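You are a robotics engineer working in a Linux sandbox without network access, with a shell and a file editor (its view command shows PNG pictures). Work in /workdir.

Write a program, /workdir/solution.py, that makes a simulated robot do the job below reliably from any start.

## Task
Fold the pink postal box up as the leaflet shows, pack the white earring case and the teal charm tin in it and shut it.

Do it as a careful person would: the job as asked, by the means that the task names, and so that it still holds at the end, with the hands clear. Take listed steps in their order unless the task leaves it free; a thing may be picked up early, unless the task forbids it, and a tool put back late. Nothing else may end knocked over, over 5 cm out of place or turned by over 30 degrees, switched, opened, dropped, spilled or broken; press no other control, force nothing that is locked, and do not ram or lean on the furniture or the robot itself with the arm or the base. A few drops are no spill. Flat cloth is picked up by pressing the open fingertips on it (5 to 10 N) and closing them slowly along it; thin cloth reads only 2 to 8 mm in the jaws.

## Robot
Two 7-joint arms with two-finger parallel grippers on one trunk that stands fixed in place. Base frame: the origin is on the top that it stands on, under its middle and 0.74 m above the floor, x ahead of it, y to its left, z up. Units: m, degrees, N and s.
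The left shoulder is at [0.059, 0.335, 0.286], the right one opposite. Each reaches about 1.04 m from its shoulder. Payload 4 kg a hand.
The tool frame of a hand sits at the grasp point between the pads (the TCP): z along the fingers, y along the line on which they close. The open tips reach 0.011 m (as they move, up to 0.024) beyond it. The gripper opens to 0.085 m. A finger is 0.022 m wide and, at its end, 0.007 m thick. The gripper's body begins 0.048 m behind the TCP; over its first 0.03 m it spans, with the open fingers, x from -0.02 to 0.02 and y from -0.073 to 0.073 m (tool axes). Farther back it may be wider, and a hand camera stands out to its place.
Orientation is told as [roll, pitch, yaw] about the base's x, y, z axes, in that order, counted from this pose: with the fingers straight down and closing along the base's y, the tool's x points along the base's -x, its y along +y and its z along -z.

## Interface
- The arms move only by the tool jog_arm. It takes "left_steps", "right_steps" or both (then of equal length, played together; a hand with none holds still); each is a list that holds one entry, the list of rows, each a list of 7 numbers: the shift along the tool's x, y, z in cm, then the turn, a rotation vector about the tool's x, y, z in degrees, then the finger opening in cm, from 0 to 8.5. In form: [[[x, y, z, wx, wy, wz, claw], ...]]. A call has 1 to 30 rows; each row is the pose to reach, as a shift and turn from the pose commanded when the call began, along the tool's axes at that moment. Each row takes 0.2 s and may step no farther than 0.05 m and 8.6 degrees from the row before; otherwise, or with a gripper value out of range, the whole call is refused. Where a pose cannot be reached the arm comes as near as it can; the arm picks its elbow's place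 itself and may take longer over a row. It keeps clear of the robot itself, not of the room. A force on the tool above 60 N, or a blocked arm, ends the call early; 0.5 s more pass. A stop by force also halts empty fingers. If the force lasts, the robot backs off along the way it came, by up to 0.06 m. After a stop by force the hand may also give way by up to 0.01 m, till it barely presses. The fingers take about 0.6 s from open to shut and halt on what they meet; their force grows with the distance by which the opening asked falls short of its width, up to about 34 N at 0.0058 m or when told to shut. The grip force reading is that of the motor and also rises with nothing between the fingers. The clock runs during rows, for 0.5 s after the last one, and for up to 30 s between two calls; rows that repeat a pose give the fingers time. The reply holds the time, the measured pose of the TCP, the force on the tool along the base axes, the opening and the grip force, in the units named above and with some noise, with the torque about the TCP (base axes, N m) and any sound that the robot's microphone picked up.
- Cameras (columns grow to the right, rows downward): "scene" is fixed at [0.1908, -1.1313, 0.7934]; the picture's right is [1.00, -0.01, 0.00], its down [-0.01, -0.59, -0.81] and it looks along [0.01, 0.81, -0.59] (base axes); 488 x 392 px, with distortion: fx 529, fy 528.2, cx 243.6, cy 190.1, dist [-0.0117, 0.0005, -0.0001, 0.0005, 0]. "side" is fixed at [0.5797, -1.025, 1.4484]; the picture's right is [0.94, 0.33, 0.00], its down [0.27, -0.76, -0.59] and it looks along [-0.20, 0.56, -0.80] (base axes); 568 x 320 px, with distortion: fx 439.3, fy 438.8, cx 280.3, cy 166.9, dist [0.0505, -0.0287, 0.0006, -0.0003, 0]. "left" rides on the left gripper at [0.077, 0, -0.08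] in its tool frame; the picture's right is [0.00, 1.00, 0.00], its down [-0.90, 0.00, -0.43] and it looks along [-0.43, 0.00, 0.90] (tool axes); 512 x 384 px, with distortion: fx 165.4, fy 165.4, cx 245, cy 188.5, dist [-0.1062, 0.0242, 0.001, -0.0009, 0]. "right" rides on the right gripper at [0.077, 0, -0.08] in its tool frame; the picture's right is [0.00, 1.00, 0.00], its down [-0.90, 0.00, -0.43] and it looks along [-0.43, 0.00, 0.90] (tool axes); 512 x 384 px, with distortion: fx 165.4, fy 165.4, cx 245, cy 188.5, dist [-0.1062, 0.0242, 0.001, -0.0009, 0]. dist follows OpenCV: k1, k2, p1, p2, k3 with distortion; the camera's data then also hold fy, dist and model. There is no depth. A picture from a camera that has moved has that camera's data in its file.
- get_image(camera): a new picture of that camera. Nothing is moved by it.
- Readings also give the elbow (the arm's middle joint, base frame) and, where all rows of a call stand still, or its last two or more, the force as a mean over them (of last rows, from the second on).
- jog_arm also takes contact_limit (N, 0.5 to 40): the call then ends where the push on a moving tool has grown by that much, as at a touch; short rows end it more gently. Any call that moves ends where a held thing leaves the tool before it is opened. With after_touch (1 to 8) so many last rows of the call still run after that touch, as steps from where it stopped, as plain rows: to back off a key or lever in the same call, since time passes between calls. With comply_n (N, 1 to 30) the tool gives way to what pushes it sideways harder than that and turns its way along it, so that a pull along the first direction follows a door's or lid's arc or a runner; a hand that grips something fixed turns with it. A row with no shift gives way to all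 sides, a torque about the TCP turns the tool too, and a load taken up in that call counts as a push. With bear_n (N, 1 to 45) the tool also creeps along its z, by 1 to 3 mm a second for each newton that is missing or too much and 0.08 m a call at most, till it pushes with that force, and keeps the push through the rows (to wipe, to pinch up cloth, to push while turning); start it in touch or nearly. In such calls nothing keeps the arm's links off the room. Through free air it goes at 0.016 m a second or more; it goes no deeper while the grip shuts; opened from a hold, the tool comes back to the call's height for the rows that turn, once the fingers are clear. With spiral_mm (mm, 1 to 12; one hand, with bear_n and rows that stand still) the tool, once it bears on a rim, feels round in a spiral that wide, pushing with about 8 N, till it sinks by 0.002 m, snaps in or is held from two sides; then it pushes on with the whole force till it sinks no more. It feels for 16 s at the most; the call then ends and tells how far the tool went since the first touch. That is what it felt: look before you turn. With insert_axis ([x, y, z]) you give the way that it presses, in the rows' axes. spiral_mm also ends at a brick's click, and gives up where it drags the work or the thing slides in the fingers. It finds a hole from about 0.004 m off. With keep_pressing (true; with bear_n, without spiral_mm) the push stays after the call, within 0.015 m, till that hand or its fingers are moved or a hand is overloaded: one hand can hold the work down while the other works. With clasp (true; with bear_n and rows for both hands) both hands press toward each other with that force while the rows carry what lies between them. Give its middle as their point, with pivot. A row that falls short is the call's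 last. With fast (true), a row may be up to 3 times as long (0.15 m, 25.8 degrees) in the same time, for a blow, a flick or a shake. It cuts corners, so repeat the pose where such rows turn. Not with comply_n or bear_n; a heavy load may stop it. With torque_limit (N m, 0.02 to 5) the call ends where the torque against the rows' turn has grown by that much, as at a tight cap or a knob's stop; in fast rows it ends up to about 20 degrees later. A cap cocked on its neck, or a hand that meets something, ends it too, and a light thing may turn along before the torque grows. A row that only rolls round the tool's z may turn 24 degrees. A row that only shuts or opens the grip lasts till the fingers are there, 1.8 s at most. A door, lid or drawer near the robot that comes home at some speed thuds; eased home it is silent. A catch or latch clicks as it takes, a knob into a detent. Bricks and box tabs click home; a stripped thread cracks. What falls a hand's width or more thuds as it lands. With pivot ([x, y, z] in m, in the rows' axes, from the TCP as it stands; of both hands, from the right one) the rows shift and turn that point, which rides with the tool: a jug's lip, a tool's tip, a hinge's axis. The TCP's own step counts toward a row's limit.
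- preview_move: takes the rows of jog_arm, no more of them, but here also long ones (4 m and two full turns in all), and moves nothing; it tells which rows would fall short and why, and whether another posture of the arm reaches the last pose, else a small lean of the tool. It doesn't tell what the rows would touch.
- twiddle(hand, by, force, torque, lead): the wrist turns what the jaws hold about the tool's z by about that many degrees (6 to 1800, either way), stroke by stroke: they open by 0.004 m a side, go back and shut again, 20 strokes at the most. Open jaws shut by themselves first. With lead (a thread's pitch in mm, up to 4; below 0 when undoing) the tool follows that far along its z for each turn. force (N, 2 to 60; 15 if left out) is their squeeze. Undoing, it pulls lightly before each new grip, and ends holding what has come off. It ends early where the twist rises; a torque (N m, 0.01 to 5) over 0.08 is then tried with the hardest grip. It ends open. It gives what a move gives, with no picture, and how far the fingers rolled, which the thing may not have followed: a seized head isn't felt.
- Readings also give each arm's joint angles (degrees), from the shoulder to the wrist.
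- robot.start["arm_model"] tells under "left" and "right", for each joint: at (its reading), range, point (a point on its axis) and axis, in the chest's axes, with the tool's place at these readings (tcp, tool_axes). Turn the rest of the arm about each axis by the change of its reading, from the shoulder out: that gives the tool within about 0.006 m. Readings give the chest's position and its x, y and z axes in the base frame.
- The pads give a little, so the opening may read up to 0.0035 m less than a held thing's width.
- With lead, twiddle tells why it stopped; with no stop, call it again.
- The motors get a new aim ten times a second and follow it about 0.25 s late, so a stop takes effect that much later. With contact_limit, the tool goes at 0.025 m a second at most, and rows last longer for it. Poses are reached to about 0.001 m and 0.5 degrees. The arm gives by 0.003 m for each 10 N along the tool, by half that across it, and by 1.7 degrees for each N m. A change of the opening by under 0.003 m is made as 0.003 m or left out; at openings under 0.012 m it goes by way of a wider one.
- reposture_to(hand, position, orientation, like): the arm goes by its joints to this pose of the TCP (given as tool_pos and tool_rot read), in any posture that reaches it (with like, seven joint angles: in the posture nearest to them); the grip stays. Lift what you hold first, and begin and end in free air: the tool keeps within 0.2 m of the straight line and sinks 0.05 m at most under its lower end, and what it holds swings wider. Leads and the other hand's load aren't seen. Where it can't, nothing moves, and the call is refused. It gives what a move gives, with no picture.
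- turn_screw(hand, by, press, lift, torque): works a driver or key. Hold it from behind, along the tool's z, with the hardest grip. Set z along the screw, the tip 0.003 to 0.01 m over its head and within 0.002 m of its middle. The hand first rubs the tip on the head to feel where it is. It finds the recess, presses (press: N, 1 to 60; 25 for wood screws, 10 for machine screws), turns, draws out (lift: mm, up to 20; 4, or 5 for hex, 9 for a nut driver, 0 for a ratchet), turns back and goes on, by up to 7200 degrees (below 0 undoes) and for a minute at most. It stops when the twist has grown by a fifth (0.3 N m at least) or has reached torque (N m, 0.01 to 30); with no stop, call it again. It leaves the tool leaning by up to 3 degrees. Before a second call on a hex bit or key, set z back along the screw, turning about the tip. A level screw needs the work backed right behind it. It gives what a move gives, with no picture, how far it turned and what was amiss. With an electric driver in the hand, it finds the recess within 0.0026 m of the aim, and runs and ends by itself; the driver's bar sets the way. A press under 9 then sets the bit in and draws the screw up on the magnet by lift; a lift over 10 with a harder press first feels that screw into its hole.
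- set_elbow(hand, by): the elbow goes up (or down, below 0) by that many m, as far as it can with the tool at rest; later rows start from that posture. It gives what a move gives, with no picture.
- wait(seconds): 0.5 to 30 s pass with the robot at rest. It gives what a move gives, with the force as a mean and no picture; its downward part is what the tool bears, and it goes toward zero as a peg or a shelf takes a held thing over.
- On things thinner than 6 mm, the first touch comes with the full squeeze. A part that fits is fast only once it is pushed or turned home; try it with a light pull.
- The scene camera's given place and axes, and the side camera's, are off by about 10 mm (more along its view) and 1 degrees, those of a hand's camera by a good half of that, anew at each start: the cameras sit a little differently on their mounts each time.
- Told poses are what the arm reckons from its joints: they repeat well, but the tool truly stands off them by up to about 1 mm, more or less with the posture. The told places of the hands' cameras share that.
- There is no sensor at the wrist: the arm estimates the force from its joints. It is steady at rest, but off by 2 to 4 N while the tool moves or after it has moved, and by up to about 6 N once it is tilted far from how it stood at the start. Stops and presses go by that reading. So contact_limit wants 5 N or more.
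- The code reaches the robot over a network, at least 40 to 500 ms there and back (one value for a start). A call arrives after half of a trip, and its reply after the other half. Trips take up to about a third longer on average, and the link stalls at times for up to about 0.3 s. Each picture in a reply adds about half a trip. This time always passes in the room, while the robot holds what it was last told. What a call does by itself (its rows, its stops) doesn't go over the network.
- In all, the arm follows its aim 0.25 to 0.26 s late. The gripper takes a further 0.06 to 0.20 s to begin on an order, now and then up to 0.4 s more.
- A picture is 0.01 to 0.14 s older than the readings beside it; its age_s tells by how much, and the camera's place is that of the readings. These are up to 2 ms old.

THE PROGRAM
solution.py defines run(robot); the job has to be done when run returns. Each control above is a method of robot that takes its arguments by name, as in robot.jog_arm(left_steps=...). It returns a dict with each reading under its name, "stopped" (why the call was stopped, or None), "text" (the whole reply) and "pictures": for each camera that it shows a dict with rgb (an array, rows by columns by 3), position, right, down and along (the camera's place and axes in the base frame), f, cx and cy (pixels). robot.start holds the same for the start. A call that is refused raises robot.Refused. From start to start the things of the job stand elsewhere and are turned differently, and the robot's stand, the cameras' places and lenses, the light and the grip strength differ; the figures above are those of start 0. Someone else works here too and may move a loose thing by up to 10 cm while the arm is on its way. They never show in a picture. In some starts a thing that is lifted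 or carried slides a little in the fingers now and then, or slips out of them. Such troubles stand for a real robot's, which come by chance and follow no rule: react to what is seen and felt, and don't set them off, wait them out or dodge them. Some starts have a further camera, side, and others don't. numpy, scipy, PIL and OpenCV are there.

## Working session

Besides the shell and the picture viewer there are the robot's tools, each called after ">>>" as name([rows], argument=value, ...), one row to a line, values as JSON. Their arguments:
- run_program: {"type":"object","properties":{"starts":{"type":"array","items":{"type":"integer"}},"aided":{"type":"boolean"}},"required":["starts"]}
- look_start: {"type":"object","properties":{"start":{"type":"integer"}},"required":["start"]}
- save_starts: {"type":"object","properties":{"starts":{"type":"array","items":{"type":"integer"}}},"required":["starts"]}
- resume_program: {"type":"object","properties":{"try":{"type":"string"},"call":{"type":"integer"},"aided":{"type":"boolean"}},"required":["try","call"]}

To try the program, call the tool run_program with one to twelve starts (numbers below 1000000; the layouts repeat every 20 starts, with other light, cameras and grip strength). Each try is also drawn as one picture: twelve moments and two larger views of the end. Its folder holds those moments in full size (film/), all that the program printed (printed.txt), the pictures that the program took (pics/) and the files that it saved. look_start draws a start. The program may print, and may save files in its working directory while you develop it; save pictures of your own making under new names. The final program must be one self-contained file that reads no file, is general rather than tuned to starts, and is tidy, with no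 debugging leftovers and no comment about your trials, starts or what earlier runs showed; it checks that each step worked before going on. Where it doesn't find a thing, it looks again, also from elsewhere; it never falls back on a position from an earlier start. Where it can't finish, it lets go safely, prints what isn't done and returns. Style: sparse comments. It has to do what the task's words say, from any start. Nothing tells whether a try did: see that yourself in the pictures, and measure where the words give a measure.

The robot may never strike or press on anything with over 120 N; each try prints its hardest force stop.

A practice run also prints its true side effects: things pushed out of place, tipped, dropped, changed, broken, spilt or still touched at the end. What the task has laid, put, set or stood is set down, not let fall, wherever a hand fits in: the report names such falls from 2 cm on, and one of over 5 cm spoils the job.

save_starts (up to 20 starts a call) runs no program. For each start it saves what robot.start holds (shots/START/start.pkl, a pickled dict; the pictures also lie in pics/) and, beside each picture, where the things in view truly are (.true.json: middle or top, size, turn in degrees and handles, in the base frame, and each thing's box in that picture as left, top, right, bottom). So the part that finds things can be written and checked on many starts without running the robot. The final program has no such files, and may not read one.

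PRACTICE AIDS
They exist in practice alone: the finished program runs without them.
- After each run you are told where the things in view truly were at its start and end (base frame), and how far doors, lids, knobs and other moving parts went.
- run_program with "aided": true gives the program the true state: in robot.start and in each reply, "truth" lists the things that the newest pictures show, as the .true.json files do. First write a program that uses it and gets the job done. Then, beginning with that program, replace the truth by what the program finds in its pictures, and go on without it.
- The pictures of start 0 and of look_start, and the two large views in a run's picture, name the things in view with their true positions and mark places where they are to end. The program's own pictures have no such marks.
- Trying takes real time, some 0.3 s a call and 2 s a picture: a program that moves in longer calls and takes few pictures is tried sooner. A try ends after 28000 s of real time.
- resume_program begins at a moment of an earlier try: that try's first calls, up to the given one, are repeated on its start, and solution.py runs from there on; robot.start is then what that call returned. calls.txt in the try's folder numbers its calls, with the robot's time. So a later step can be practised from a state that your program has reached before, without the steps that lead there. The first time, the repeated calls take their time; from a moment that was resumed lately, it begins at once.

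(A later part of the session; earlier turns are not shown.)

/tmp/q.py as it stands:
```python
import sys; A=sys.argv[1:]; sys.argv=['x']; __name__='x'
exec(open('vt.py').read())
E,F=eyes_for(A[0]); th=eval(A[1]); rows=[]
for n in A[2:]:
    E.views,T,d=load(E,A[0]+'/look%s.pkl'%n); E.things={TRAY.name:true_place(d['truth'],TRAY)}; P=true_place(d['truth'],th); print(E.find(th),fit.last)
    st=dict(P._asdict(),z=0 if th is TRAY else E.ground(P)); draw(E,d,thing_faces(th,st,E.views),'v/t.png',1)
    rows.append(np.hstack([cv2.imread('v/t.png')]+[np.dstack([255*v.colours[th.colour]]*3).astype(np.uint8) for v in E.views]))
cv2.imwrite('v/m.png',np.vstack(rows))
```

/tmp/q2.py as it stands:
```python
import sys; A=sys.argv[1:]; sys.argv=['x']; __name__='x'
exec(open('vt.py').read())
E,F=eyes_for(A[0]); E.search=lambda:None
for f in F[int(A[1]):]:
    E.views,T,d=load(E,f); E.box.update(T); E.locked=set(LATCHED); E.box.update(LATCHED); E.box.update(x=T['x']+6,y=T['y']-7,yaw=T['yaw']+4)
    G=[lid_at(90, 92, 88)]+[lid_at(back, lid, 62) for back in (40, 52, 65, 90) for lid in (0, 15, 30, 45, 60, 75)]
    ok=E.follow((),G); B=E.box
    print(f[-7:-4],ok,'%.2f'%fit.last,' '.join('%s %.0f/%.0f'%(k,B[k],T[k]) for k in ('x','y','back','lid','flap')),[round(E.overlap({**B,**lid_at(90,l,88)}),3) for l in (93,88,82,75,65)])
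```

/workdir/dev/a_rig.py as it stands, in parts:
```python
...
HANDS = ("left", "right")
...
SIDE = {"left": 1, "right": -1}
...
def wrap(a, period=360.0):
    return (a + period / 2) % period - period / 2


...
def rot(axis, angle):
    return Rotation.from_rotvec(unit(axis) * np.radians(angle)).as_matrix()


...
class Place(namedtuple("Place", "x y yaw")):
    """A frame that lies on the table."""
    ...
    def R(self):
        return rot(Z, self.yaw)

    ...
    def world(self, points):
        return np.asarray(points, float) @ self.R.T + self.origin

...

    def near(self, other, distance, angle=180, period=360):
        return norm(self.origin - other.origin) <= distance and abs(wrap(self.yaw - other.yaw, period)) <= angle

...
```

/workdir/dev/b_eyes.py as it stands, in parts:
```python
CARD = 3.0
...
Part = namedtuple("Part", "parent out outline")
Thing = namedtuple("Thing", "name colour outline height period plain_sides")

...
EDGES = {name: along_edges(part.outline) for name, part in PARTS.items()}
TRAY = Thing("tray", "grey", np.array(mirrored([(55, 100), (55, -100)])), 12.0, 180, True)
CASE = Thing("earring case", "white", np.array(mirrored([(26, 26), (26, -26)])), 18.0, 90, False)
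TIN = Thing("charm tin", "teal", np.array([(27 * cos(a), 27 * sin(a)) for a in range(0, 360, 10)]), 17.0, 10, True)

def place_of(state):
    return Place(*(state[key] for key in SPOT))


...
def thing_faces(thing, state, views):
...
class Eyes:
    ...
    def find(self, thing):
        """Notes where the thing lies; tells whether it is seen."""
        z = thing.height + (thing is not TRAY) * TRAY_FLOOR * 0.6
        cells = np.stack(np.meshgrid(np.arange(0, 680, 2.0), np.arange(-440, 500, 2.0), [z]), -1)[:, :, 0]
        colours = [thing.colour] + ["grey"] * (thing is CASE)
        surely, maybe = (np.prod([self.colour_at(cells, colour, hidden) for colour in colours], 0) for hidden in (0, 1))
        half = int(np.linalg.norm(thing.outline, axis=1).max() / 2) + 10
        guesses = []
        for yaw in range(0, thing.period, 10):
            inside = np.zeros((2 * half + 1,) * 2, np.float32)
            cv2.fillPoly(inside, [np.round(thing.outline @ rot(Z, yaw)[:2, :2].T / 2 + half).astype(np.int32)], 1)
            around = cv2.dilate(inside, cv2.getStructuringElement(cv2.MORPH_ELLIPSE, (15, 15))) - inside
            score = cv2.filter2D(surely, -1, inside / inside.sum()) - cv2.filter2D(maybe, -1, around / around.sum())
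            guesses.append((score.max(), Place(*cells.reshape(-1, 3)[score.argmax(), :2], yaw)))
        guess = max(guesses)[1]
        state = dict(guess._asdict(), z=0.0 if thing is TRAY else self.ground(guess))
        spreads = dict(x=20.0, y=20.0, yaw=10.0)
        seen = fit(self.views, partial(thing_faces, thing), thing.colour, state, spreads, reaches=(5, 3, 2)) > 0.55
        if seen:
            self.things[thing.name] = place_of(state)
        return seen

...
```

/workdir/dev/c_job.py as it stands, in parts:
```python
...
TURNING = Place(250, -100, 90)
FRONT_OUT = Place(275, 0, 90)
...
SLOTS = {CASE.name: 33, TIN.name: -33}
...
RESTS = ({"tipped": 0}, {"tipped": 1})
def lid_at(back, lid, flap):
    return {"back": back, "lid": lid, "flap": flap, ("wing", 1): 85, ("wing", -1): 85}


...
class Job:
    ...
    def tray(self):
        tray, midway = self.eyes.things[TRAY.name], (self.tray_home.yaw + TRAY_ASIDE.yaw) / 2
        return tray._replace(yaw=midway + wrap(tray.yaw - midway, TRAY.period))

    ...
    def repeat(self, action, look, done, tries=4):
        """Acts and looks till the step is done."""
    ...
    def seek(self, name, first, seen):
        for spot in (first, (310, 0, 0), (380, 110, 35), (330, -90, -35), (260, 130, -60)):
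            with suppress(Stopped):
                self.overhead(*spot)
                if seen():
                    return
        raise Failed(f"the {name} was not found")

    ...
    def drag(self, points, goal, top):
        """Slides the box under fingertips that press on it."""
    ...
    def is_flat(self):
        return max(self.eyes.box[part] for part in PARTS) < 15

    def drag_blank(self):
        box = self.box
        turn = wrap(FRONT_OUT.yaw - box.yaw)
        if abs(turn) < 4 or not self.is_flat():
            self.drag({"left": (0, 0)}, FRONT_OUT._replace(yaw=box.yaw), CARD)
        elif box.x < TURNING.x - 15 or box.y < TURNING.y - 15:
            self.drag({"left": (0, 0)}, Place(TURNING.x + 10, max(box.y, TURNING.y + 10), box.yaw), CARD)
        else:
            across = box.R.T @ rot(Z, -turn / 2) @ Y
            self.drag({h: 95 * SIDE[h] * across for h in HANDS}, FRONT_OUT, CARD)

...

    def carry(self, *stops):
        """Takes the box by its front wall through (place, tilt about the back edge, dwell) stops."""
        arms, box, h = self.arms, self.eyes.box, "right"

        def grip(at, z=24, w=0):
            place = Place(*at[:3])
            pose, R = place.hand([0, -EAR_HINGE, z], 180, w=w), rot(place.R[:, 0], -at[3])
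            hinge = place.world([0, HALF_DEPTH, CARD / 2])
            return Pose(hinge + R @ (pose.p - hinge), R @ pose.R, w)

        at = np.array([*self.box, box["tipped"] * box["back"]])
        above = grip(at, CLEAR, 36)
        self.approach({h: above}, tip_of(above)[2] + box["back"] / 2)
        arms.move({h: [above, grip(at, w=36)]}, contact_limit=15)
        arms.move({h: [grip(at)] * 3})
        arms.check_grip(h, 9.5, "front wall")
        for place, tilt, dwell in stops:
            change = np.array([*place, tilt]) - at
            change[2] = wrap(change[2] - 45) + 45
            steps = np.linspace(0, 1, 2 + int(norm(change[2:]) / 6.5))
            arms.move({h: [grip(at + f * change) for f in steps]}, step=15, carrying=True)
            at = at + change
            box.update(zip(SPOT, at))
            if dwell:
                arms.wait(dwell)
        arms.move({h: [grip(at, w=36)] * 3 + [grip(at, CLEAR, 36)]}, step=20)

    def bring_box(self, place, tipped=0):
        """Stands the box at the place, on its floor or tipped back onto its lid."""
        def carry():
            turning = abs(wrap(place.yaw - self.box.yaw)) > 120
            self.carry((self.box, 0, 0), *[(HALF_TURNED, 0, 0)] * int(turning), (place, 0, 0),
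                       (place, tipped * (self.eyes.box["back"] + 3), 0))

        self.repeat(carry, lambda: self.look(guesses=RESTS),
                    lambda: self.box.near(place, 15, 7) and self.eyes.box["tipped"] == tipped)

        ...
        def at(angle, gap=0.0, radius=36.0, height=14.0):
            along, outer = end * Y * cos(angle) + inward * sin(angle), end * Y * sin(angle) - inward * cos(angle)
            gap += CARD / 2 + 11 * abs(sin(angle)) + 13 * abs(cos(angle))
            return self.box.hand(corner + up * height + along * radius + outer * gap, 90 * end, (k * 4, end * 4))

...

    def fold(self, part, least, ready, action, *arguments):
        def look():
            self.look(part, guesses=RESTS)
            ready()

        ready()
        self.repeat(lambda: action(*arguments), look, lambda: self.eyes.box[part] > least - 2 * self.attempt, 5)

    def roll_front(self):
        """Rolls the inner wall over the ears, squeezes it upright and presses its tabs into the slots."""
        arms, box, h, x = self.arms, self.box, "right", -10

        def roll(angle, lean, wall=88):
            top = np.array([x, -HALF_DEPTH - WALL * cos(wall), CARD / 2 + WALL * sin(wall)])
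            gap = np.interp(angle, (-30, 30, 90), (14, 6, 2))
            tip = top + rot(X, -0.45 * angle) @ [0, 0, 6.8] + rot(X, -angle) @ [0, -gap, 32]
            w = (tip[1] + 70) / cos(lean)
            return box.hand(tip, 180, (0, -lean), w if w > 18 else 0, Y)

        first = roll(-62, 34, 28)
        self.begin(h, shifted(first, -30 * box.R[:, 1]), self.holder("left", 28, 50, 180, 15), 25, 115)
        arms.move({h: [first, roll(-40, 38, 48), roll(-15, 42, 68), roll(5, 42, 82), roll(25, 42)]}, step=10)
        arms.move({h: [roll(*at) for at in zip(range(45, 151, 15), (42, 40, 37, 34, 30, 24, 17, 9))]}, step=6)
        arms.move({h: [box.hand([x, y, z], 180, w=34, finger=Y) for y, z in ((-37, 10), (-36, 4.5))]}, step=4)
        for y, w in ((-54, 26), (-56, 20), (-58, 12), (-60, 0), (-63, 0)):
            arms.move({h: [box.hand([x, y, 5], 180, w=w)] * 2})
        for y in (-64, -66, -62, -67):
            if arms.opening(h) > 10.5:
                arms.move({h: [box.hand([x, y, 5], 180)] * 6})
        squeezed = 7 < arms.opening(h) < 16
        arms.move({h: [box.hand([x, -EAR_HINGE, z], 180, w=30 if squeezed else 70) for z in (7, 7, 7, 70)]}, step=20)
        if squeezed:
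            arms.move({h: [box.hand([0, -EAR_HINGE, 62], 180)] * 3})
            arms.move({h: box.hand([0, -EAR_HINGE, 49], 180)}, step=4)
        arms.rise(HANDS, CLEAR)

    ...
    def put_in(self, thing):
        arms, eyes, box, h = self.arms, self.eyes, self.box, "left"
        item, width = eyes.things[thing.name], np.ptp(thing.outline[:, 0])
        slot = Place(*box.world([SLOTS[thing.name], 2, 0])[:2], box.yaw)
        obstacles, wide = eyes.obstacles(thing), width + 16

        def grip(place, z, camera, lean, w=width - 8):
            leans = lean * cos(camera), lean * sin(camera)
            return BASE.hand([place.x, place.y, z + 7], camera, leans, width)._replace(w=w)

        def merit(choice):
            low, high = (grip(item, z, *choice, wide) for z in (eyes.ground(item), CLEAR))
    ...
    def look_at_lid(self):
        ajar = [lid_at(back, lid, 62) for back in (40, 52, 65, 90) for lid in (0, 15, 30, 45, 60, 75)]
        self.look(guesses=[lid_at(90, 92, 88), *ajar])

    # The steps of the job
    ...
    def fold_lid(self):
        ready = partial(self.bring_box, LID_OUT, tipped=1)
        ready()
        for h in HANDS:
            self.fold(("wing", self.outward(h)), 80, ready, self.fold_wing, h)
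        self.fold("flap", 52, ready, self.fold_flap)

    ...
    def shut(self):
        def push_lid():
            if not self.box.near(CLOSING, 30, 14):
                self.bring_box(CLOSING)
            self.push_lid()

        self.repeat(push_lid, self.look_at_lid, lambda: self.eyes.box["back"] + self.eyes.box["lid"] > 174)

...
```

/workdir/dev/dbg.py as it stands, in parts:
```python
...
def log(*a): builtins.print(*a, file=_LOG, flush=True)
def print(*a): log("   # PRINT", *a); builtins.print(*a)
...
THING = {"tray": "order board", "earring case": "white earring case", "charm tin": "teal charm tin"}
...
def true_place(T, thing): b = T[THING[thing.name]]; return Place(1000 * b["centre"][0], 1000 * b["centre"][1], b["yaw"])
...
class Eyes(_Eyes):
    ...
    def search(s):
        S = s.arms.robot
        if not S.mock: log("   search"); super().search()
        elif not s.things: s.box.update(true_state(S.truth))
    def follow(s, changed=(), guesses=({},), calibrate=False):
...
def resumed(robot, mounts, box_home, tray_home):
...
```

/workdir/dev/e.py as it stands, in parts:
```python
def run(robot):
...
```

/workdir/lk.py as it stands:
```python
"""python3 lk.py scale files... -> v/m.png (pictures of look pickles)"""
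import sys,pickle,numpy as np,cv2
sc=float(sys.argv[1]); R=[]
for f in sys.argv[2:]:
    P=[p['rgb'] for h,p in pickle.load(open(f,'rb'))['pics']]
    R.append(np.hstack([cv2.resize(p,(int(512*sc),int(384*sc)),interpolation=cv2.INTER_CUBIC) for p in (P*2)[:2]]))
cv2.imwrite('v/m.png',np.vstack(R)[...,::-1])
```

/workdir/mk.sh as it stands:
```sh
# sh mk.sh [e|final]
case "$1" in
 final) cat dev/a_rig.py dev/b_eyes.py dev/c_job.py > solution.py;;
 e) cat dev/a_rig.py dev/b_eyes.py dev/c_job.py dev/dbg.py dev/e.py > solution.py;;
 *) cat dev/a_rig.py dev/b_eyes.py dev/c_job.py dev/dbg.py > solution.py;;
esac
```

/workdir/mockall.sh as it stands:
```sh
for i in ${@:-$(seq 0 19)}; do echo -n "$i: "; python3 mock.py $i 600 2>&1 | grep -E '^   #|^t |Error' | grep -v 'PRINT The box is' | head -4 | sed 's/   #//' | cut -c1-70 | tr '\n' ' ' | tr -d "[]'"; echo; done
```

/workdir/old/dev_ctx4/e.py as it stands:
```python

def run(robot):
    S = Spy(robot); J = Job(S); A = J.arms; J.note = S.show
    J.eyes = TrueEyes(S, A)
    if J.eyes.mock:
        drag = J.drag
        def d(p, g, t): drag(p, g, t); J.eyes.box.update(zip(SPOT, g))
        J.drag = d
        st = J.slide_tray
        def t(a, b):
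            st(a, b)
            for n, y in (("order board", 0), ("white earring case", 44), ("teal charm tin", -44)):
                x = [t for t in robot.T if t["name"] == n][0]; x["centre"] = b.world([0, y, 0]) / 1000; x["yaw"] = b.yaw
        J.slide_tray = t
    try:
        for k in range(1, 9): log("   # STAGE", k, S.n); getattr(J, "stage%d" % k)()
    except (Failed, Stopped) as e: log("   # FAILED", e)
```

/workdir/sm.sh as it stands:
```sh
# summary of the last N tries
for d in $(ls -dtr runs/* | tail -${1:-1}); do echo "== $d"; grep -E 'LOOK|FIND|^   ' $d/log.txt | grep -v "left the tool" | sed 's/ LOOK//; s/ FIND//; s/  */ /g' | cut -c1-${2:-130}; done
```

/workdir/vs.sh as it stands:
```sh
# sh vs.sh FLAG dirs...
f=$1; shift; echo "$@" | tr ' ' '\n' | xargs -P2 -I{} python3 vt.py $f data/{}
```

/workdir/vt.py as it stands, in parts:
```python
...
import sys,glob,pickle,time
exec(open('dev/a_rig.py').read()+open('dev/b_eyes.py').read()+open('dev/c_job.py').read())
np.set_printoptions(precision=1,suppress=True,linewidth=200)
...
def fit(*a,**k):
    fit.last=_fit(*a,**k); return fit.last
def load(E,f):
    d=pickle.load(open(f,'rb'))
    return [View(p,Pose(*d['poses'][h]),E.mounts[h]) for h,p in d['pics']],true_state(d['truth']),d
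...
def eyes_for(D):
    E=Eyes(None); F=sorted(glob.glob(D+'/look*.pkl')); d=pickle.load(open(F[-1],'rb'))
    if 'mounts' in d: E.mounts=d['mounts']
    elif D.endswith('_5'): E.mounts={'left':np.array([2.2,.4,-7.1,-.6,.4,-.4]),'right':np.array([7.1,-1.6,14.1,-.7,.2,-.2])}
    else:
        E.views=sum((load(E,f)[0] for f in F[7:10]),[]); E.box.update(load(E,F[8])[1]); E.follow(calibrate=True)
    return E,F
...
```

```bash
cd /workdir && grep -E "^#(10[1-5]|16[0-6]|18[0-4]|21[7-9]|22[0-2]) " runs/055_start108/log.txt | cut -c1-150; grep -E "^#(16[0-6]) " runs/055_start119/log.txt | cut -c1-150; mkdir -p data/055_119 data/055_108; cp runs/055_start119/look[0-3]*.pkl data/055_119; cp runs/055_start108/look[01]*.pkl data/055_108; python3 lk.py 1.2 data/055_119/look338.pkl data/055_119/look360.pkl;  python3 /tmp/q.py data/055_119 TIN 338 360 375; awk '{n[$2]++; t[$2]+=$4; if($6>m)m=$6} END{for(k in n)print k,n[k],t[k]; print m}' runs/055_start119/elbow.txt
```

```text
#101 fold_up+10 rs=44 F-3,7,6 w61.6 F-4,-5,20 Qr42,34,-12,135,-41,2,-11
#102 fold_up+11 rs=27 F-0,2,2 w40.5 F-4,-6,20 Qr42,34,-12,135,-41,2,-11
#103 fold_up+12 rbe=-6 rfe=-6 rs=139 F-4,8,8 w30.0 F-4,-5,20 Qr42,34,-12,135,-41,2,-11
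#104 fold_up+13 rbe=-12 rfe=-12 rs=140 F-4,6,6 w30.0 F-4,-5,20 Qr42,34,-12,135,-41,2,-11
#105 fold_up+14 rbe=-1 rfe=-1 rs=81 F-2,1,-1 w40.0 F-4,-5,20 Qr42,34,-12,135,-41,2,-11
#160 fold_up+10 F-5,4,24 F-1,-1,-1 w60.1 Ql35,36,-23,138,-45,-6,84
#161 fold_up+11 F-5,4,24 F0,-2,1 w40.7 Ql35,36,-23,138,-45,-6,84
#162 fold_up+12 F-5,4,24 F1,-2,-0 w29.5 Ql35,36,-23,138,-45,-6,84
#163 fold_up+13 F-5,4,24 F2,-2,-0 w29.5 Ql35,36,-23,138,-45,-6,84
#164 fold_up+14 F-5,4,24 F-0,-1,0 w40.7 Ql35,36,-23,138,-45,-6,84
#165 fold_up+16 F-5,4,24 F-1,-1,0 w40.7 Ql35,36,-23,138,-45,-6,84
#166 fold_up+17 F-1,3,1 F0,-0,-1 w40.7
#180 fold_up+10 F-6,5,27 F-2,-1,-1 w60.3 Ql33,37,-26,138,-60,-7,98
#181 fold_up+11 F-6,5,27 F0,-1,-0 w40.5 Ql33,37,-26,138,-60,-7,98
#182 fold_up+12 F-6,5,27 F1,-0,0 w30.4 Ql33,37,-26,138,-60,-7,98
#183 fold_up+13 F-6,5,27 F1,-1,0 w30.4 Ql33,37,-26,138,-60,-7,98
#184 fold_up+14 F-6,5,28 F-0,-2,1 w40.5 Ql33,37,-26,138,-60,-7,98
#217 fold_up+10 box(275,-5,1,89,0) F-5,5,28 F-0,-1,0 w60.3 Ql28,38,-32,138,-67,-11,106
#218 fold_up+11 F-5,5,28 F0,-1,1 w40.0 Ql28,38,-32,138,-67,-11,106
#219 fold_up+12 F-5,5,28 F2,-1,-1 w30.0 Ql28,38,-32,138,-67,-11,106
#220 fold_up+13 F-5,5,28 F2,-1,-1 w30.0 Ql28,38,-32,138,-67,-11,106
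#221 fold_up+14 F-5,4,28 F1,0,-0 w40.0 Ql28,38,-32,138,-67,-11,106
#222 fold_up+16 F-4,5,28 F0,-0,-1 w40.0 Ql28,38,-32,138,-67,-11,106
#160 fold_up+9 F-4,0,26 F10,2,-2 w61.2 Ql37,36,-24,138,-47,-8,79
#161 fold_up+10 fw=46 iw=5 wt=5 F-4,0,26 F-0,1,0 w60.3 Ql37,36,-24,138,-47,-8,79
#162 fold_up+11 fw=21 iw=1 wt=1 F-4,0,26 F0,0,0 w40.5 Ql37,36,-24,138,-47,-8,79
#163 fold_up+12 fw=90 iw=5 lfe=91 ls=79 rfe=91 wt=6 F-4,0,26 F3,1,0 w30.9 Ql37,36,-24,138,-47,-8,79
#164 fold_up+13 F-4,0,26 F4,2,-0 w30.9 Ql37,36,-24,138,-47,-8,79
#165 fold_up+14 fw=43 iw=1 lfe=82 rfe=83 wt=1 F-4,0,26 F1,2,2 w39.6 Ql37,36,-24,138,-47,-8,79
#166 fold_up+16 fw=41 F-4,0,26 F-0,2,0 w39.6 Ql37,36,-24,138,-47,-8,79
False 0.0
False 0.1388888888888889
False 0.1111111111111111
wait 70 116.1
jog_arm 280 822.9
set_elbow 28 35.7
694
```

View /workdir/v/m.png

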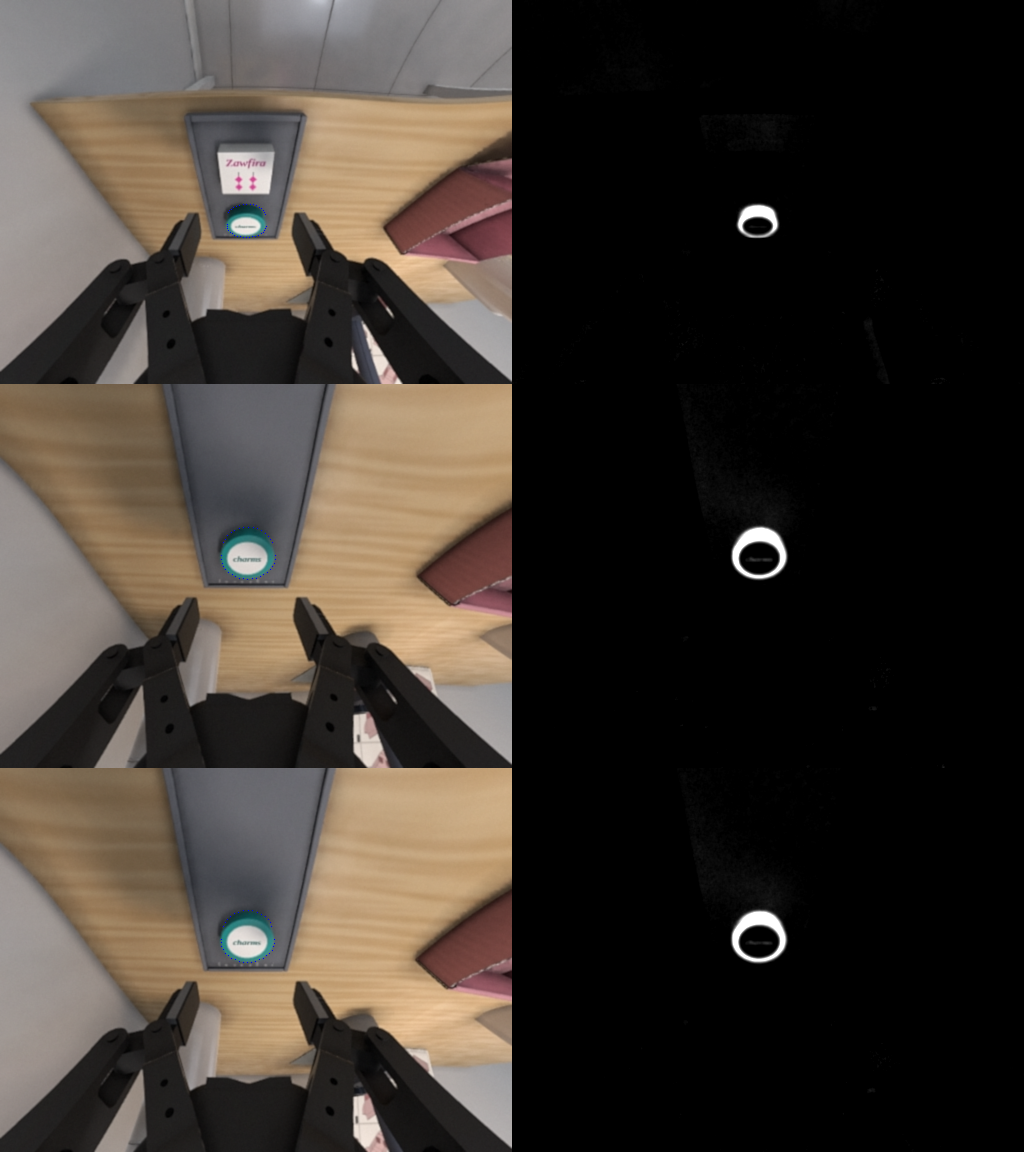

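```bash
cd /workdir && grep -E "^#(15[6-9]|17[7-9]|19[5-8]|21[4-6]) " runs/055_start108/log.txt | sed 's/ Q.*//'| cut -c1-150; cat > /tmp/q3.py <<'E'
import sys; sys.argv=['x']; __name__='x'
exec(open('vt.py').read())
E,F=eyes_for('data/055_119')
for th,ns in ((TIN,('360','357','335')),(CASE,('338','330')),(TRAY,('338','330','360'))):
  for n in ns:
    E.views,T,d=load(E,'data/055_119/look%s.pkl'%n); P=true_place(d['truth'],th); st=dict(P._asdict(),z=8.*(th is not TRAY),s=1.,t=1.)
    a=fit(E.views,lambda s,v: thing_faces(th._replace(outline=th.outline*[s['s'],s['t']]),s,v),th.colour,st,dict(x=9,y=9,yaw=5*(th is not TIN)+.01,s=.2,t=.2),reaches=(5,3,2))
    print(th.name,d['truth'][THING[th.name]]['size'],'%.2f'%a,th.outline.max(0)*[st['s'],st['t']],np.subtract(place_of(st),P))
E
python3 /tmp/q3.py; grep -h "put_in" runs/04[5]*/log.txt runs/055_start119/log.txt | head -8; python3 lk.py 1.2 data/055_108/look173.pkl;  awk '{k=NF-18; if($k>m)m=$k} END{print m}' runs/055_start119/elbow.txt runs/055_start108/elbow.txt
```

```text
#157 begin+4 F-2,2,0 F-1,-1,1 w60.1
#158 begin+5 F-4,5,24 F-1,-1,0 w60.1
#159 fold_up+9 F-4,5,24 F13,-1,-7 w61.6
#177 begin+4 F-4,2,1 F1,-1,0 w60.3
#178 begin+5 F-5,6,28 F0,-1,0 w60.3
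#179 fold_up+9 F-5,6,28 F17,1,-6 w62.4
#195 begin+4 F-2,2,-1 F-1,-2,-0 w60.3
#196 begin+5 F-3,4,25 F-1,-2,-0 w60.3
#197 fold_up+9 F-3,4,26 F10,-1,-5 w61.6
#198 fold_up+10 F-3,4,25 F-0,-1,-0 w60.3
#214 begin+4 F-3,2,-0 F0,-1,0 w60.3
#215 begin+5 F-2,5,28 F0,-1,1 w60.3
#216 fold_up+9 F-3,5,27 F20,1,-8 w62.9
charm tin [0.054, 0.054, 0.017] 1.00 [26.5 28.2] [-1.2  0.6 -0. ]
charm tin [0.054, 0.054, 0.017] 1.00 [27.5 27.1] [0.  1.8 0. ]
charm tin [0.054, 0.054, 0.017] 1.00 [27.5 26.8] [-0.1  1.7  0. ]
earring case [0.052, 0.052, 0.018] 0.97 [25.6 26.1] [0.4 0.8 0. ]
earring case [0.052, 0.052, 0.018] 0.97 [25.6 25.8] [0.7 0.8 0.1]
tray [0.11, 0.2, 0.012] 1.00 [54.4 99.9] [-0.   0.5 -0.1]
tray [0.11, 0.2, 0.012] 0.99 [54.  99.2] [ 1.7  0.9 -0. ]
#337 put_in+18 F2,-2,2 w68.1 F-1,1,0
#339 put_in+22 F2,-1,3 w68.1 F-1,1,0
#340 put_in+23 F1,-0,1 w68.1 F-1,1,0
#341 put_in+24 F1,-0,1 w51.3 F-1,1,0
#342 put_in+26 case(334,240,75,-90,0) F0,-1,1 w51.3 F-1,1,0
#343 put_in+27 case(263,-49,70,-170,5) F1,-1,1 w51.3 F-1,1,0
#344 put_in+27 case(242,-131,72,167,1) F0,-2,2 w51.3 F-1,1,0
#345 put_in+29 box(249,-101,1,-103,0) case(243,-131,12,167,1) F0,0,11 w51.3 F-1,1,0
354Traceback (most recent call last):
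  File "/tmp/q3.py", line 7, in <module>
    a=fit(E.views,lambda s,v: thing_faces(th._replace(outline=th.outline*[s['s'],s['t']]),s,v),th.colour,st,dict(x=9,y=9,yaw=5*(th is not TIN)+.01,s=.2,t=.2),reaches=(5,3,2))
  File "<string>", line 8, in fit
  File "<string>", line 485, in fit
  File "<string>", line 471, in misses
IndexError: boolean index did not match indexed array along axis 1; size of axis is 122 but size of corresponding boolean axis is 124
```

View /workdir/v/m.png

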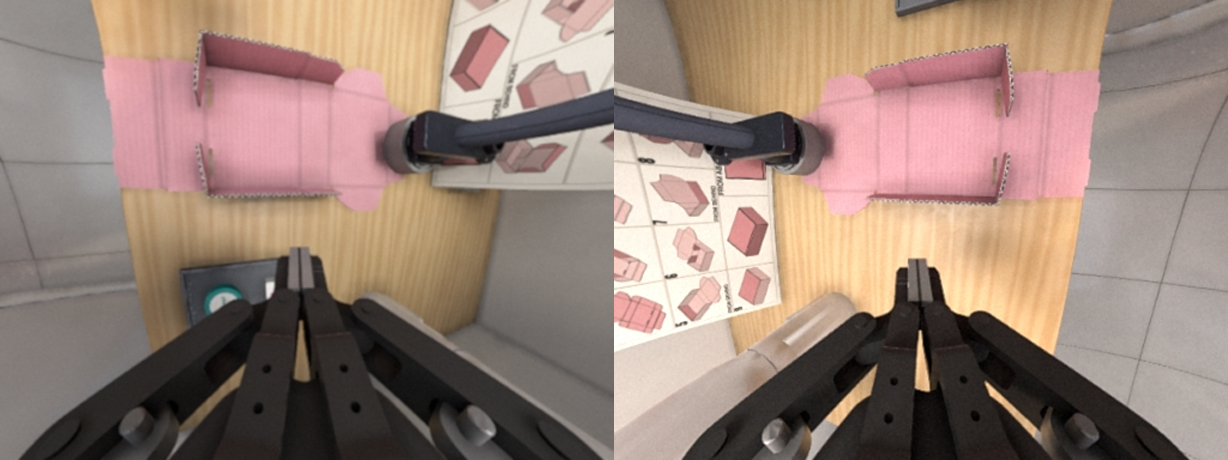

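```bash
cd /workdir && python3 - <<'E'
s=open('dev/b_eyes.py').read()
s=s.replace('"name colour outline height period plain_sides"','"name colour outline height period border plain_sides"')
s=s.replace("12.0, 180, True)","12.0, 180, 55, True)").replace("18.0, 90, False)","18.0, 90, 26, False)").replace("17.0, 10, True)","17.0, 10, 7, True)")
s=s.replace('''            score = cv2.filter2D(surely''','''            inside -= cv2.erode(inside, np.ones((thing.border, thing.border)))
            score = cv2.filter2D(surely''').replace("reaches=(5, 3, 2)) > 0.55","reaches=(6, 4, 3, 2)) > 0.5")
open('dev/b_eyes.py','w').write(s)
s=open('dev/a_rig.py').read()
s=s.replace('''    def near(self''','''    def at(self, x, y):
        return Place(*self.world([x, y, 0])[:2], self.yaw)

    def near(self''')
open('dev/a_rig.py','w').write(s)
s=open('dev/c_job.py').read()
s=s.replace("slot = Place(*box.world([SLOTS[thing.name], 2, 0])[:2], box.yaw)","slot = box.at(SLOTS[thing.name], 2)")
a=s.index('    def drag_blank(self)'); b=s.index('    def carry(self')
s=s[:a]+'''    def drag_blank(self, goal):
        box = self.box
        turn = wrap(goal.yaw - box.yaw)
        if abs(turn) < 4 or not self.is_flat():
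            self.drag({"left": (0, 0)}, goal._replace(yaw=box.yaw), CARD)
        elif box.x < TURNING.x - 15 or box.y < TURNING.y - 15:
            self.drag({"left": (0, 0)}, Place(TURNING.x + 10, max(box.y, TURNING.y + 10), box.yaw), CARD)
        else:
            across = box.R.T @ rot(Z, -turn / 2) @ Y
            self.drag({h: 95 * SIDE[h] * across for h in HANDS}, goal, CARD)

    def bring_blank(self, shift=0, slack=2):
        goal = FRONT_OUT.at(0, -shift)
        self.repeat(lambda: self.drag_blank(goal), self.look,
                    lambda: self.box.near(goal, 9 * slack, 4 * slack if self.is_flat() else 30), 10)

'''+s[b:]
s=s.replace('''    def bring_box(self, place, tipped=0):
        """Stands the box at the place, on its floor or tipped back onto its lid."""
        def carry():''','''    def bring_box(self, station, shift=0, tipped=0):
        """Stands the box at the station, on its floor or tipped back onto its lid."""
        place = station.at(0, -shift)

        def carry():''')
a=s.index('    def fold(self, part'); b=s.index('    def roll_front(self')
s=s[:a]+'''    def fold(self, part, least, bring, action, *arguments):
        def look():
            self.look(part, guesses=RESTS)
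            # An edge that lies flush with the table's cannot be caught.
            bring(shift=30 * (self.eyes.box[part] < 8 and self.attempt % 2 == 0))

        self.repeat(lambda: action(*arguments), look, lambda: self.eyes.box[part] > least - 2 * self.attempt, 5)

'''+s[b:]
s=s.replace('self.fold("flap", 52','self.fold("flap", 48')
open('dev/c_job.py','w').write(s)
E
sh vs.sh -f 055_119 055_108 045_6 045_5| grep -v "^ *$"; grep -n "bring_blank\|ready" dev/c_job.py
```

```text
data/055_108 tray 6 agree 0.92 min 0.81 rms [0.8 0.4 0.3] mean [ 0.1 -0.   0.2]
data/055_108 earring case 8 agree 0.98 min 0.95 rms [1.1 1.1 0.7] mean [ 1.1 -0.9  0.4]
data/055_108 charm tin 9 agree 0.99 min 0.90 rms [1.  0.6 0. ] mean [-0.1 -0.1  0. ]
data/055_119 tray 9 agree 0.98 min 0.98 rms [0.9 0.9 0.1] mean [ 0.7  0.8 -0.1]
data/055_119 earring case 16 agree 0.97 min 0.93 rms [0.9 1.  0.4] mean [0.1 0.9 0.3]
data/055_119 charm tin 15 agree 1.00 min 1.00 rms [0.6 1.7 0. ] mean [0.2 1.6 0. ]
data/045_6 tray 16 agree 0.76 min 0.68 rms [2.2 1.3 0.4] mean [2.  1.1 0.2]
data/045_6 earring case 27 agree 0.96 min 0.95 rms [0.3 1.  0.6] mean [-0.  -1.   0.5]
data/045_6 charm tin 27 agree 0.99 min 0.65 rms [0.7 0.8 0. ] mean [-0.4  0.6  0. ]
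data/045_5 tray 19 agree 0.93 min 0.86 rms [0.9 1.7 0.3] mean [-0.8  1.6  0.2]
data/045_5 earring case 29 agree 0.99 min 0.94 rms [1.6 0.8 0.6] mean [-1.6 -0.5  0.4]
data/045_5 charm tin 29 agree 0.99 min 0.64 rms [2.7 0.7 0. ] mean [-2.5  0.6  0. ]
    343 teal a0.64 [-7.8 -0.8 -0. ]
173:    def bring_blank(self, shift=0, slack=2):
411:        self.bring_blank(slack=1)
416:            self.fold(("side", self.outward(h)), 79, self.bring_blank, self.fold_side, h)
418:            self.fold(("ear", self.outward(h), -1), 74, self.bring_blank, self.fold_ear, h, -1)
430:            self.fold("front", 32, self.bring_blank, self.fold_front)
437:        box, ready = self.eyes.box, partial(self.bring_box, LID_OUT)
438:        ready()
440:            self.fold(("ear", self.outward(h), 1), 76, ready, self.fold_ear, h, 1)
445:        ready = partial(self.bring_box, LID_OUT, tipped=1)
446:        ready()
448:            self.fold(("wing", self.outward(h)), 80, ready, self.fold_wing, h)
449:        self.fold("flap", 48, ready, self.fold_flap)
```

```bash
cd /workdir && cat >> dev/dbg.py <<'E'
def go_on(J, first):
    steps = "fold_sides lock_front fold_back fold_lid pack shut return_tray".split()
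    for name in steps[steps.index(first):]: getattr(J, name)()
    print("DONE")
E
cat > res.py <<'E'
"""python3 res.py TRY STEP -> dev/e.py that resumes with that step"""
import sys,re,glob,pickle,numpy as np,os
d='runs/'+sys.argv[1]; L=open(d+'/log.txt').read(); m=pickle.load(open(sorted(glob.glob(d+'/look*.pkl'))[-1],'rb'))['mounts']
b=eval(re.search(r'LOOK.*?(\(.*?\))',L)[1]); t=list(eval(re.search(r'FIND tray.*?(\(.*?\))',L)[1])); f=np.degrees(np.arctan2(330-t[1],60-t[0]))%360; t[2]=round(f+(t[2]-f+90)%180-90)
open('dev/e.py','w').write(f'\ndef run(robot):\n    S, J = resumed(robot, {[m[h].round(2).tolist() for h in ("left","right")]}, {b}, {tuple(t)}); A = J.arms\n    go_on(J, "{sys.argv[2]}")\n')
os.system('sh mk.sh e')
E
python3 res.py 055_start119 pack; cat dev/e.py
```

```text
def run(robot):
    S, J = resumed(robot, [[-0.03, 3.02, -0.12, 0.13, -0.08, -0.19], [-2.64, -2.83, -7.75, 0.09, 0.45, -0.2]], (253, -163, 90), (272, 134, 216)); A = J.arms
    go_on(J, "pack")
```

>>> resume_program(try="055_start119", call=350, aided=true)

```text
start 119: the program ran to its end; ended at 825 s after 97 calls; force stops 0; side effects: none; picture: runs/056_start119/film.png
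truly, at the start (base frame, m): pink postal box middle [0.253, -0.165, 0.002], turned 91.0 degrees; white earring case middle [0.246, 0.168, 0.017], turned 36.0 degrees; pink postal box inside top [0.251, -0.165, 0.003], turned 91.0 degrees; teal charm tin middle [0.297, 0.097, 0.017], turned 36.0 degrees; pink postal box left front ear middle [0.347, -0.271, 0.002], turned to -0.0 degrees (shut 90.0, open 0.0); pink postal box inner wall middle [0.403, -0.164, 0.002], turned to -0.0 degrees (shut 90.0, open 0.0); pink postal box wall top middle [0.374, -0.164, 0.002], turned to -0.0 degrees (shut 90.0, open 0.0); order board middle [0.272, 0.132, 0.006], turned 36.0 degrees; pink postal box front wall middle [0.345, -0.164, 0.002], turned to -0.0 degrees (shut 90.0, open 0.0); pink postal box left side middle [0.254, -0.272, 0.002], turned to -0.0 degrees (shut 90.0, open 0.0); pink postal box right front ear middle [0.344, -0.057, 0.002], turned to -0.0 degrees (shut 90.0, open 0.0); pink postal box right side middle [0.252, -0.058, 0.002], turned to -0.0 degrees (shut 90.0, open 0.0); pink postal box left back ear middle [0.162, -0.273, 0.002], turned to 0.0 degrees (shut 90.0, open 0.0); pink postal box back wall middle [0.161, -0.166, 0.002], turned to -0.0 degrees (shut 90.0, open 0.0); pink postal box right back ear middle [0.16, -0.059, 0.002], turned to 0.0 degrees (shut 90.0, open 0.0)
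truly, at the end (base frame, m): pink postal box middle [0.243, -0.102, 0.002], turned -112.0 degrees; white earring case middle [0.231, -0.132, 0.012], turned 158.0 degrees; pink postal box inside top [0.245, -0.103, 0.003], turned -112.0 degrees; teal charm tin middle [0.256, -0.071, 0.012], turned 157.0 degrees; pink postal box left lid wing middle [0.276, -0.032, 0.03], turned to 88.0 degrees (shut 90.0, open 0.0); pink postal box left side middle [0.274, -0.027, 0.027], turned to 89.6 degrees (shut 90.0, open 0.0); pink postal box right back ear middle [0.282, -0.175, 0.027], turned to 89.6 degrees (shut 90.0, open 0.0); pink postal box right lid wing middle [0.217, -0.176, 0.03], turned to 88.0 degrees (shut 90.0, open 0.0); pink postal box right side middle [0.213, -0.178, 0.027], turned to 89.6 degrees (shut 90.0, open 0.0); pink postal box left front ear middle [0.204, -0.03, 0.027], turned to 89.6 degrees (shut 90.0, open 0.0); pink postal box lid middle [0.248, -0.104, 0.049], turned to 93.7 degrees (shut 90.0, open 0.0); pink postal box wall top middle [0.185, -0.078, 0.053], turned to 82.0 degrees (shut 90.0, open 0.0); pink postal box back wall middle [0.305, -0.127, 0.027], turned to 89.4 degrees (shut 90.0, open 0.0); pink postal box left back ear middle [0.322, -0.077, 0.027], turned to 89.6 degrees (shut 90.0, open 0.0); pink postal box inner wall middle [0.188, -0.08, 0.028], turned to 97.1 degrees (shut 90.0, open 0.0); order board middle [0.273, 0.133, 0.006], turned 36.0 degrees
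truly, parts that move: pink postal box left front ear turns from 90 (shut) to 0 (open) degrees: -0 at the start, -10 to 143.1 on the way, 89.6 at the end; pink postal box inner wall turns from 90 (shut) to 0 (open) degrees: -0 at the start, -0 to 107.4 on the way, 97.1 at the end; pink postal box wall top turns from 90 (shut) to 0 (open) degrees: -0 at the start, -0 to 98.1 on the way, 82 at the end; pink postal box front wall turns from 90 (shut) to 0 (open) degrees: -0 at the start, -0 to 90.7 on the way, 89.5 at the end; pink postal box left side turns from 90 (shut) to 0 (open) degrees: -0 at the start, -0 to 139.4 on the way, 89.6 at the end; pink postal box right front ear turns from 90 (shut) to 0 (open) degrees: -0 at the start, -10 to 145 on the way, 89.6 at the end; pink postal box right side turns from 90 (shut) to 0 (open) degrees: -0 at the start, -0 to 139.4 on the way, 89.6 at the end; pink postal box left back ear turns from 90 (shut) to 0 (open) degrees: 0 at the start, -10 to 152.2 on the way, 89.6 at the end
DONE
```

```bash
cd /workdir; sh sm.sh; grep push_lid $(ls -dtr runs/* | tail -1)/log.txt | sed 's/ Q.*//' | cut -c1-130 | head -14
```

```text
== runs/056_start119
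#7 t=658 a0.91 (248,-99,-103) err -0.9,1.7,0.2 front:90/0 inner:98/0
#7 earring case a0.99 (243,-130,77) err 0.2,1.0,0.4
#7 charm tin a0.00 none
#12 charm tin a1.00 (246,241,11) err 0.0,1.7,0.0
#15 charm tin a1.00 (246,240,-2) err -0.1,1.0,-0.0
#29 t=690 a0.91 (247,-99,-103) err -1.2,1.4,-0.1 e-+:78/87
#29 earring case a0.95 (242,-130,77) err 0.2,1.4,0.5
#29 charm tin a1.00 (257,-66,-42) err -0.1,2.4,0.0
#51 t=738 a0.78 (242,-102,-112) err -0.6,-0.4,-0.2 lid:81/92 e++:82/90 e-+:82/90
#74 t=785 a0.74 (242,-102,-113) err -1.5,0.1,-0.6 e++:80/90 e-+:80/90
#79 tray a0.98 (290,241,90) err 1.0,0.6,-0.0
#92 tray a0.99 (273,134,36) err -0.3,1.0,-0.2
#97 t=825 a0.78 (243,-102,-113) err -0.6,0.1,-0.8 e++:81/90 e-+:81/90
 # PRINT DONE
#32 push_lid+15 F-1,-1,-2 F3,2,0
#34 push_lid+16 F-1,-1,-1 F3,2,-1
#35 push_lid+17 F-1,-0,11 F3,2,-1
#36 push_lid+18 box(248,-101,3,-103,2) case(241,-131,14,167,2) tin(256,-68,13,166,2) bw=90 llw=86 l=48 rbe=90 F-2,0,10 F5,1,0
#37 push_lid+20 box(247,-101,2,-104,0) case(240,-131,12,166,0) tin(256,-68,12,165,0) F-2,-1,0 F4,1,0
#38 push_lid+21 l=62 rlw=87 F-2,-1,1 F5,0,2
#39 push_lid+22 lbe=90 F1,-1,-0 F5,1,2
#40 push_lid+23 box(250,-103,2,-109,0) case(240,-133,12,161,0) tin(261,-71,12,160,0) lf=98 F-1,0,0 F5,0,2
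#41 push_lid+25 box(248,-103,2,-112,0) case(237,-132,12,159,0) tin(261,-71,12,158,0) llw=87 l=74 lf=102 F-2,-1,-0 F7,-1,5
#42 push_lid+26 lf=99 F-1,-2,-1 F6,0,4
#43 push_lid+27 box(243,-102,2,-112,0) case(231,-131,12,158,0) tin(256,-71,12,157,0) l=92 lf=88 F-1,-2,-1 F4,0,8
#44 push_lid+28 F-1,-2,-1 F4,0,8
#45 push_lid+29 F-1,-2,-1 F2,1,-1
#54 push_lid+15 F-0,-0,-1 F2,1,-0
```

```bash
cd /workdir && mkdir -p data/056_119 && cp runs/056_start119/look*.pkl data/056_119 && python3 vt.py -v data/056_119 && python3 /tmp/q2.py data/056_119 4 | sed 's/np.float64//g' && python3 -c "
import cv2,numpy as np
a=cv2.imread('v/f051.png'); cv2.imwrite('v/m.png',cv2.resize(np.hstack([a[60:380,300:700],a[60:380,1324:1724]]),None,fx=2,fy=2))"
```

```text
data/056_119 box 8 agree 0.83 min 0.66 rms [1.1 1.6 0.4] mean [-0.9  1.1 -0.3]
    007 a0.66  e--:80/90 | 012 a0.96 [-1.6  2.7 -0.3]  | 074 a0.74  e++:80/90 e-+:81/90 | 079 a0.87 [-0.6  2.3 -0.3] e++:81/90 | 092 a0.94 [-1.   2.4 -0. ]  | 097 a0.76  e++:80/90 e-+:81/90
051 True 0.78 x 243/243 y -102/-102 back 90/90 lid 81/92 flap 73/88 [(0.694), (0.694), (0.687), (0.665), (0.63)]
074 True 0.78 x 243/243 y -103/-102 back 89/89 lid 81/94 flap 73/86 [(0.695), (0.695), (0.689), (0.667), (0.632)]
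079 True 0.92 x 243/243 y -100/-102 back 86/89 lid 93/94 flap 88/86 [(0.926), (0.922), (0.896), (0.853), (0.791)]
092 True 0.94 x 242/243 y -100/-102 back 87/89 lid 92/94 flap 88/86 [(0.932), (0.928), (0.902), (0.863), (0.804)]
097 True 0.80 x 243/243 y -103/-102 back 89/89 lid 81/94 flap 72/86 [(0.693), (0.693), (0.686), (0.664), (0.63)]
```

View /workdir/v/m.png

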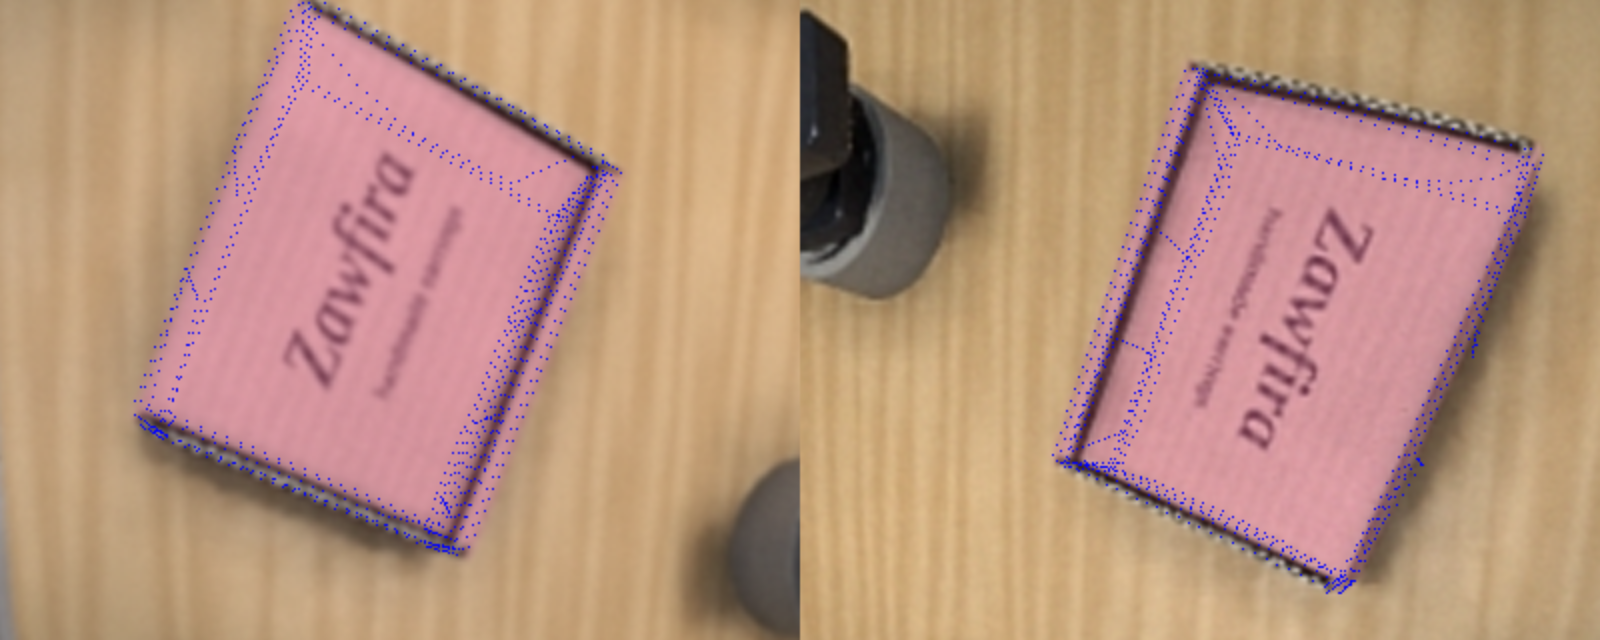

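```bash
cd /workdir && python3 - <<'E'
s=open('dev/c_job.py').read()
s=s.replace('''        self.look(guesses=[lid_at(90, 92, 88), *ajar])
''','''        from_the_side = max(self.box.x + 30, 270), min(self.box.y + 200, 110), 0
        self.seek("box", from_the_side, lambda: self.eyes.follow(guesses=[lid_at(90, 92, 88), *ajar]))
''').replace('''self.eyes.box["lid"] > 174)''','''self.eyes.box["lid"] > 175 - self.attempt)''')
open('dev/c_job.py','w').write(s)
E
sh mk.sh; sh mockall.sh 0 5 | cut -c1-200
cat > sm.py <<'E'
"""python3 sm.py N : terse summary of the last N tries"""
import sys,glob,os,re,numpy as np
for d in sorted(glob.glob('runs/*'),key=lambda d:(d[5:8],os.path.getmtime(d)))[-int(sys.argv[1]):]:
    out=[]; errs=[]
    for l in open(d+'/log.txt'):
        n=re.search(r'#(\d+)',l); n=n[1] if n else ''
        if ' LOOK' in l:
            a=float(re.search(r' a([\d.]+)',l)[1]); e=re.search(r'err (\S+)',l); e=eval(e[1]) if e else (0,0,0); errs.append(e)
            parts=re.findall(r'\S+:-?\d+(?:/-?\d+)?',l); parts=[p for p in parts if p not in ' '.join(out) and not(p[0]=='e' and p[:4] in ' '.join(out))]
            out.append(n+('LOST' if 'LOST' in l else '')+('a%.2f'%a if a<.75 else '')+(str(e) if max(map(abs,e))>3 else '')+(' '+' '.join(parts) if parts else re.search(r'\(.*?\)',l)[0]))
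        elif ' FIND' in l:
            e=re.search(r'err (\S+)',l); e=eval(e[1]) if e else (0,0,0)
            out.append(n+re.search(r'(\w+) a\d',l)[1]+('?' if 'none' in l else '')+(str(e) if max(map(abs,e))>3.5 else ''))
        elif l.startswith('   #') and 'left the tool' not in l or 'PRINT' in l: out.append('<'+l.strip()[1:130]+'>')
    print('==',d,'mean err',np.mean(errs,0).round(1) if errs else ''); print(' | '.join(out))
E
```

```text
0: t 638.9000000000068 
5: 138 roll_front+26 J6=2 141 overhead+8 ELBOW 467 141 overhead+8 wall=-47 diag=-99 J6=-40 t 676.2000000000128 
```

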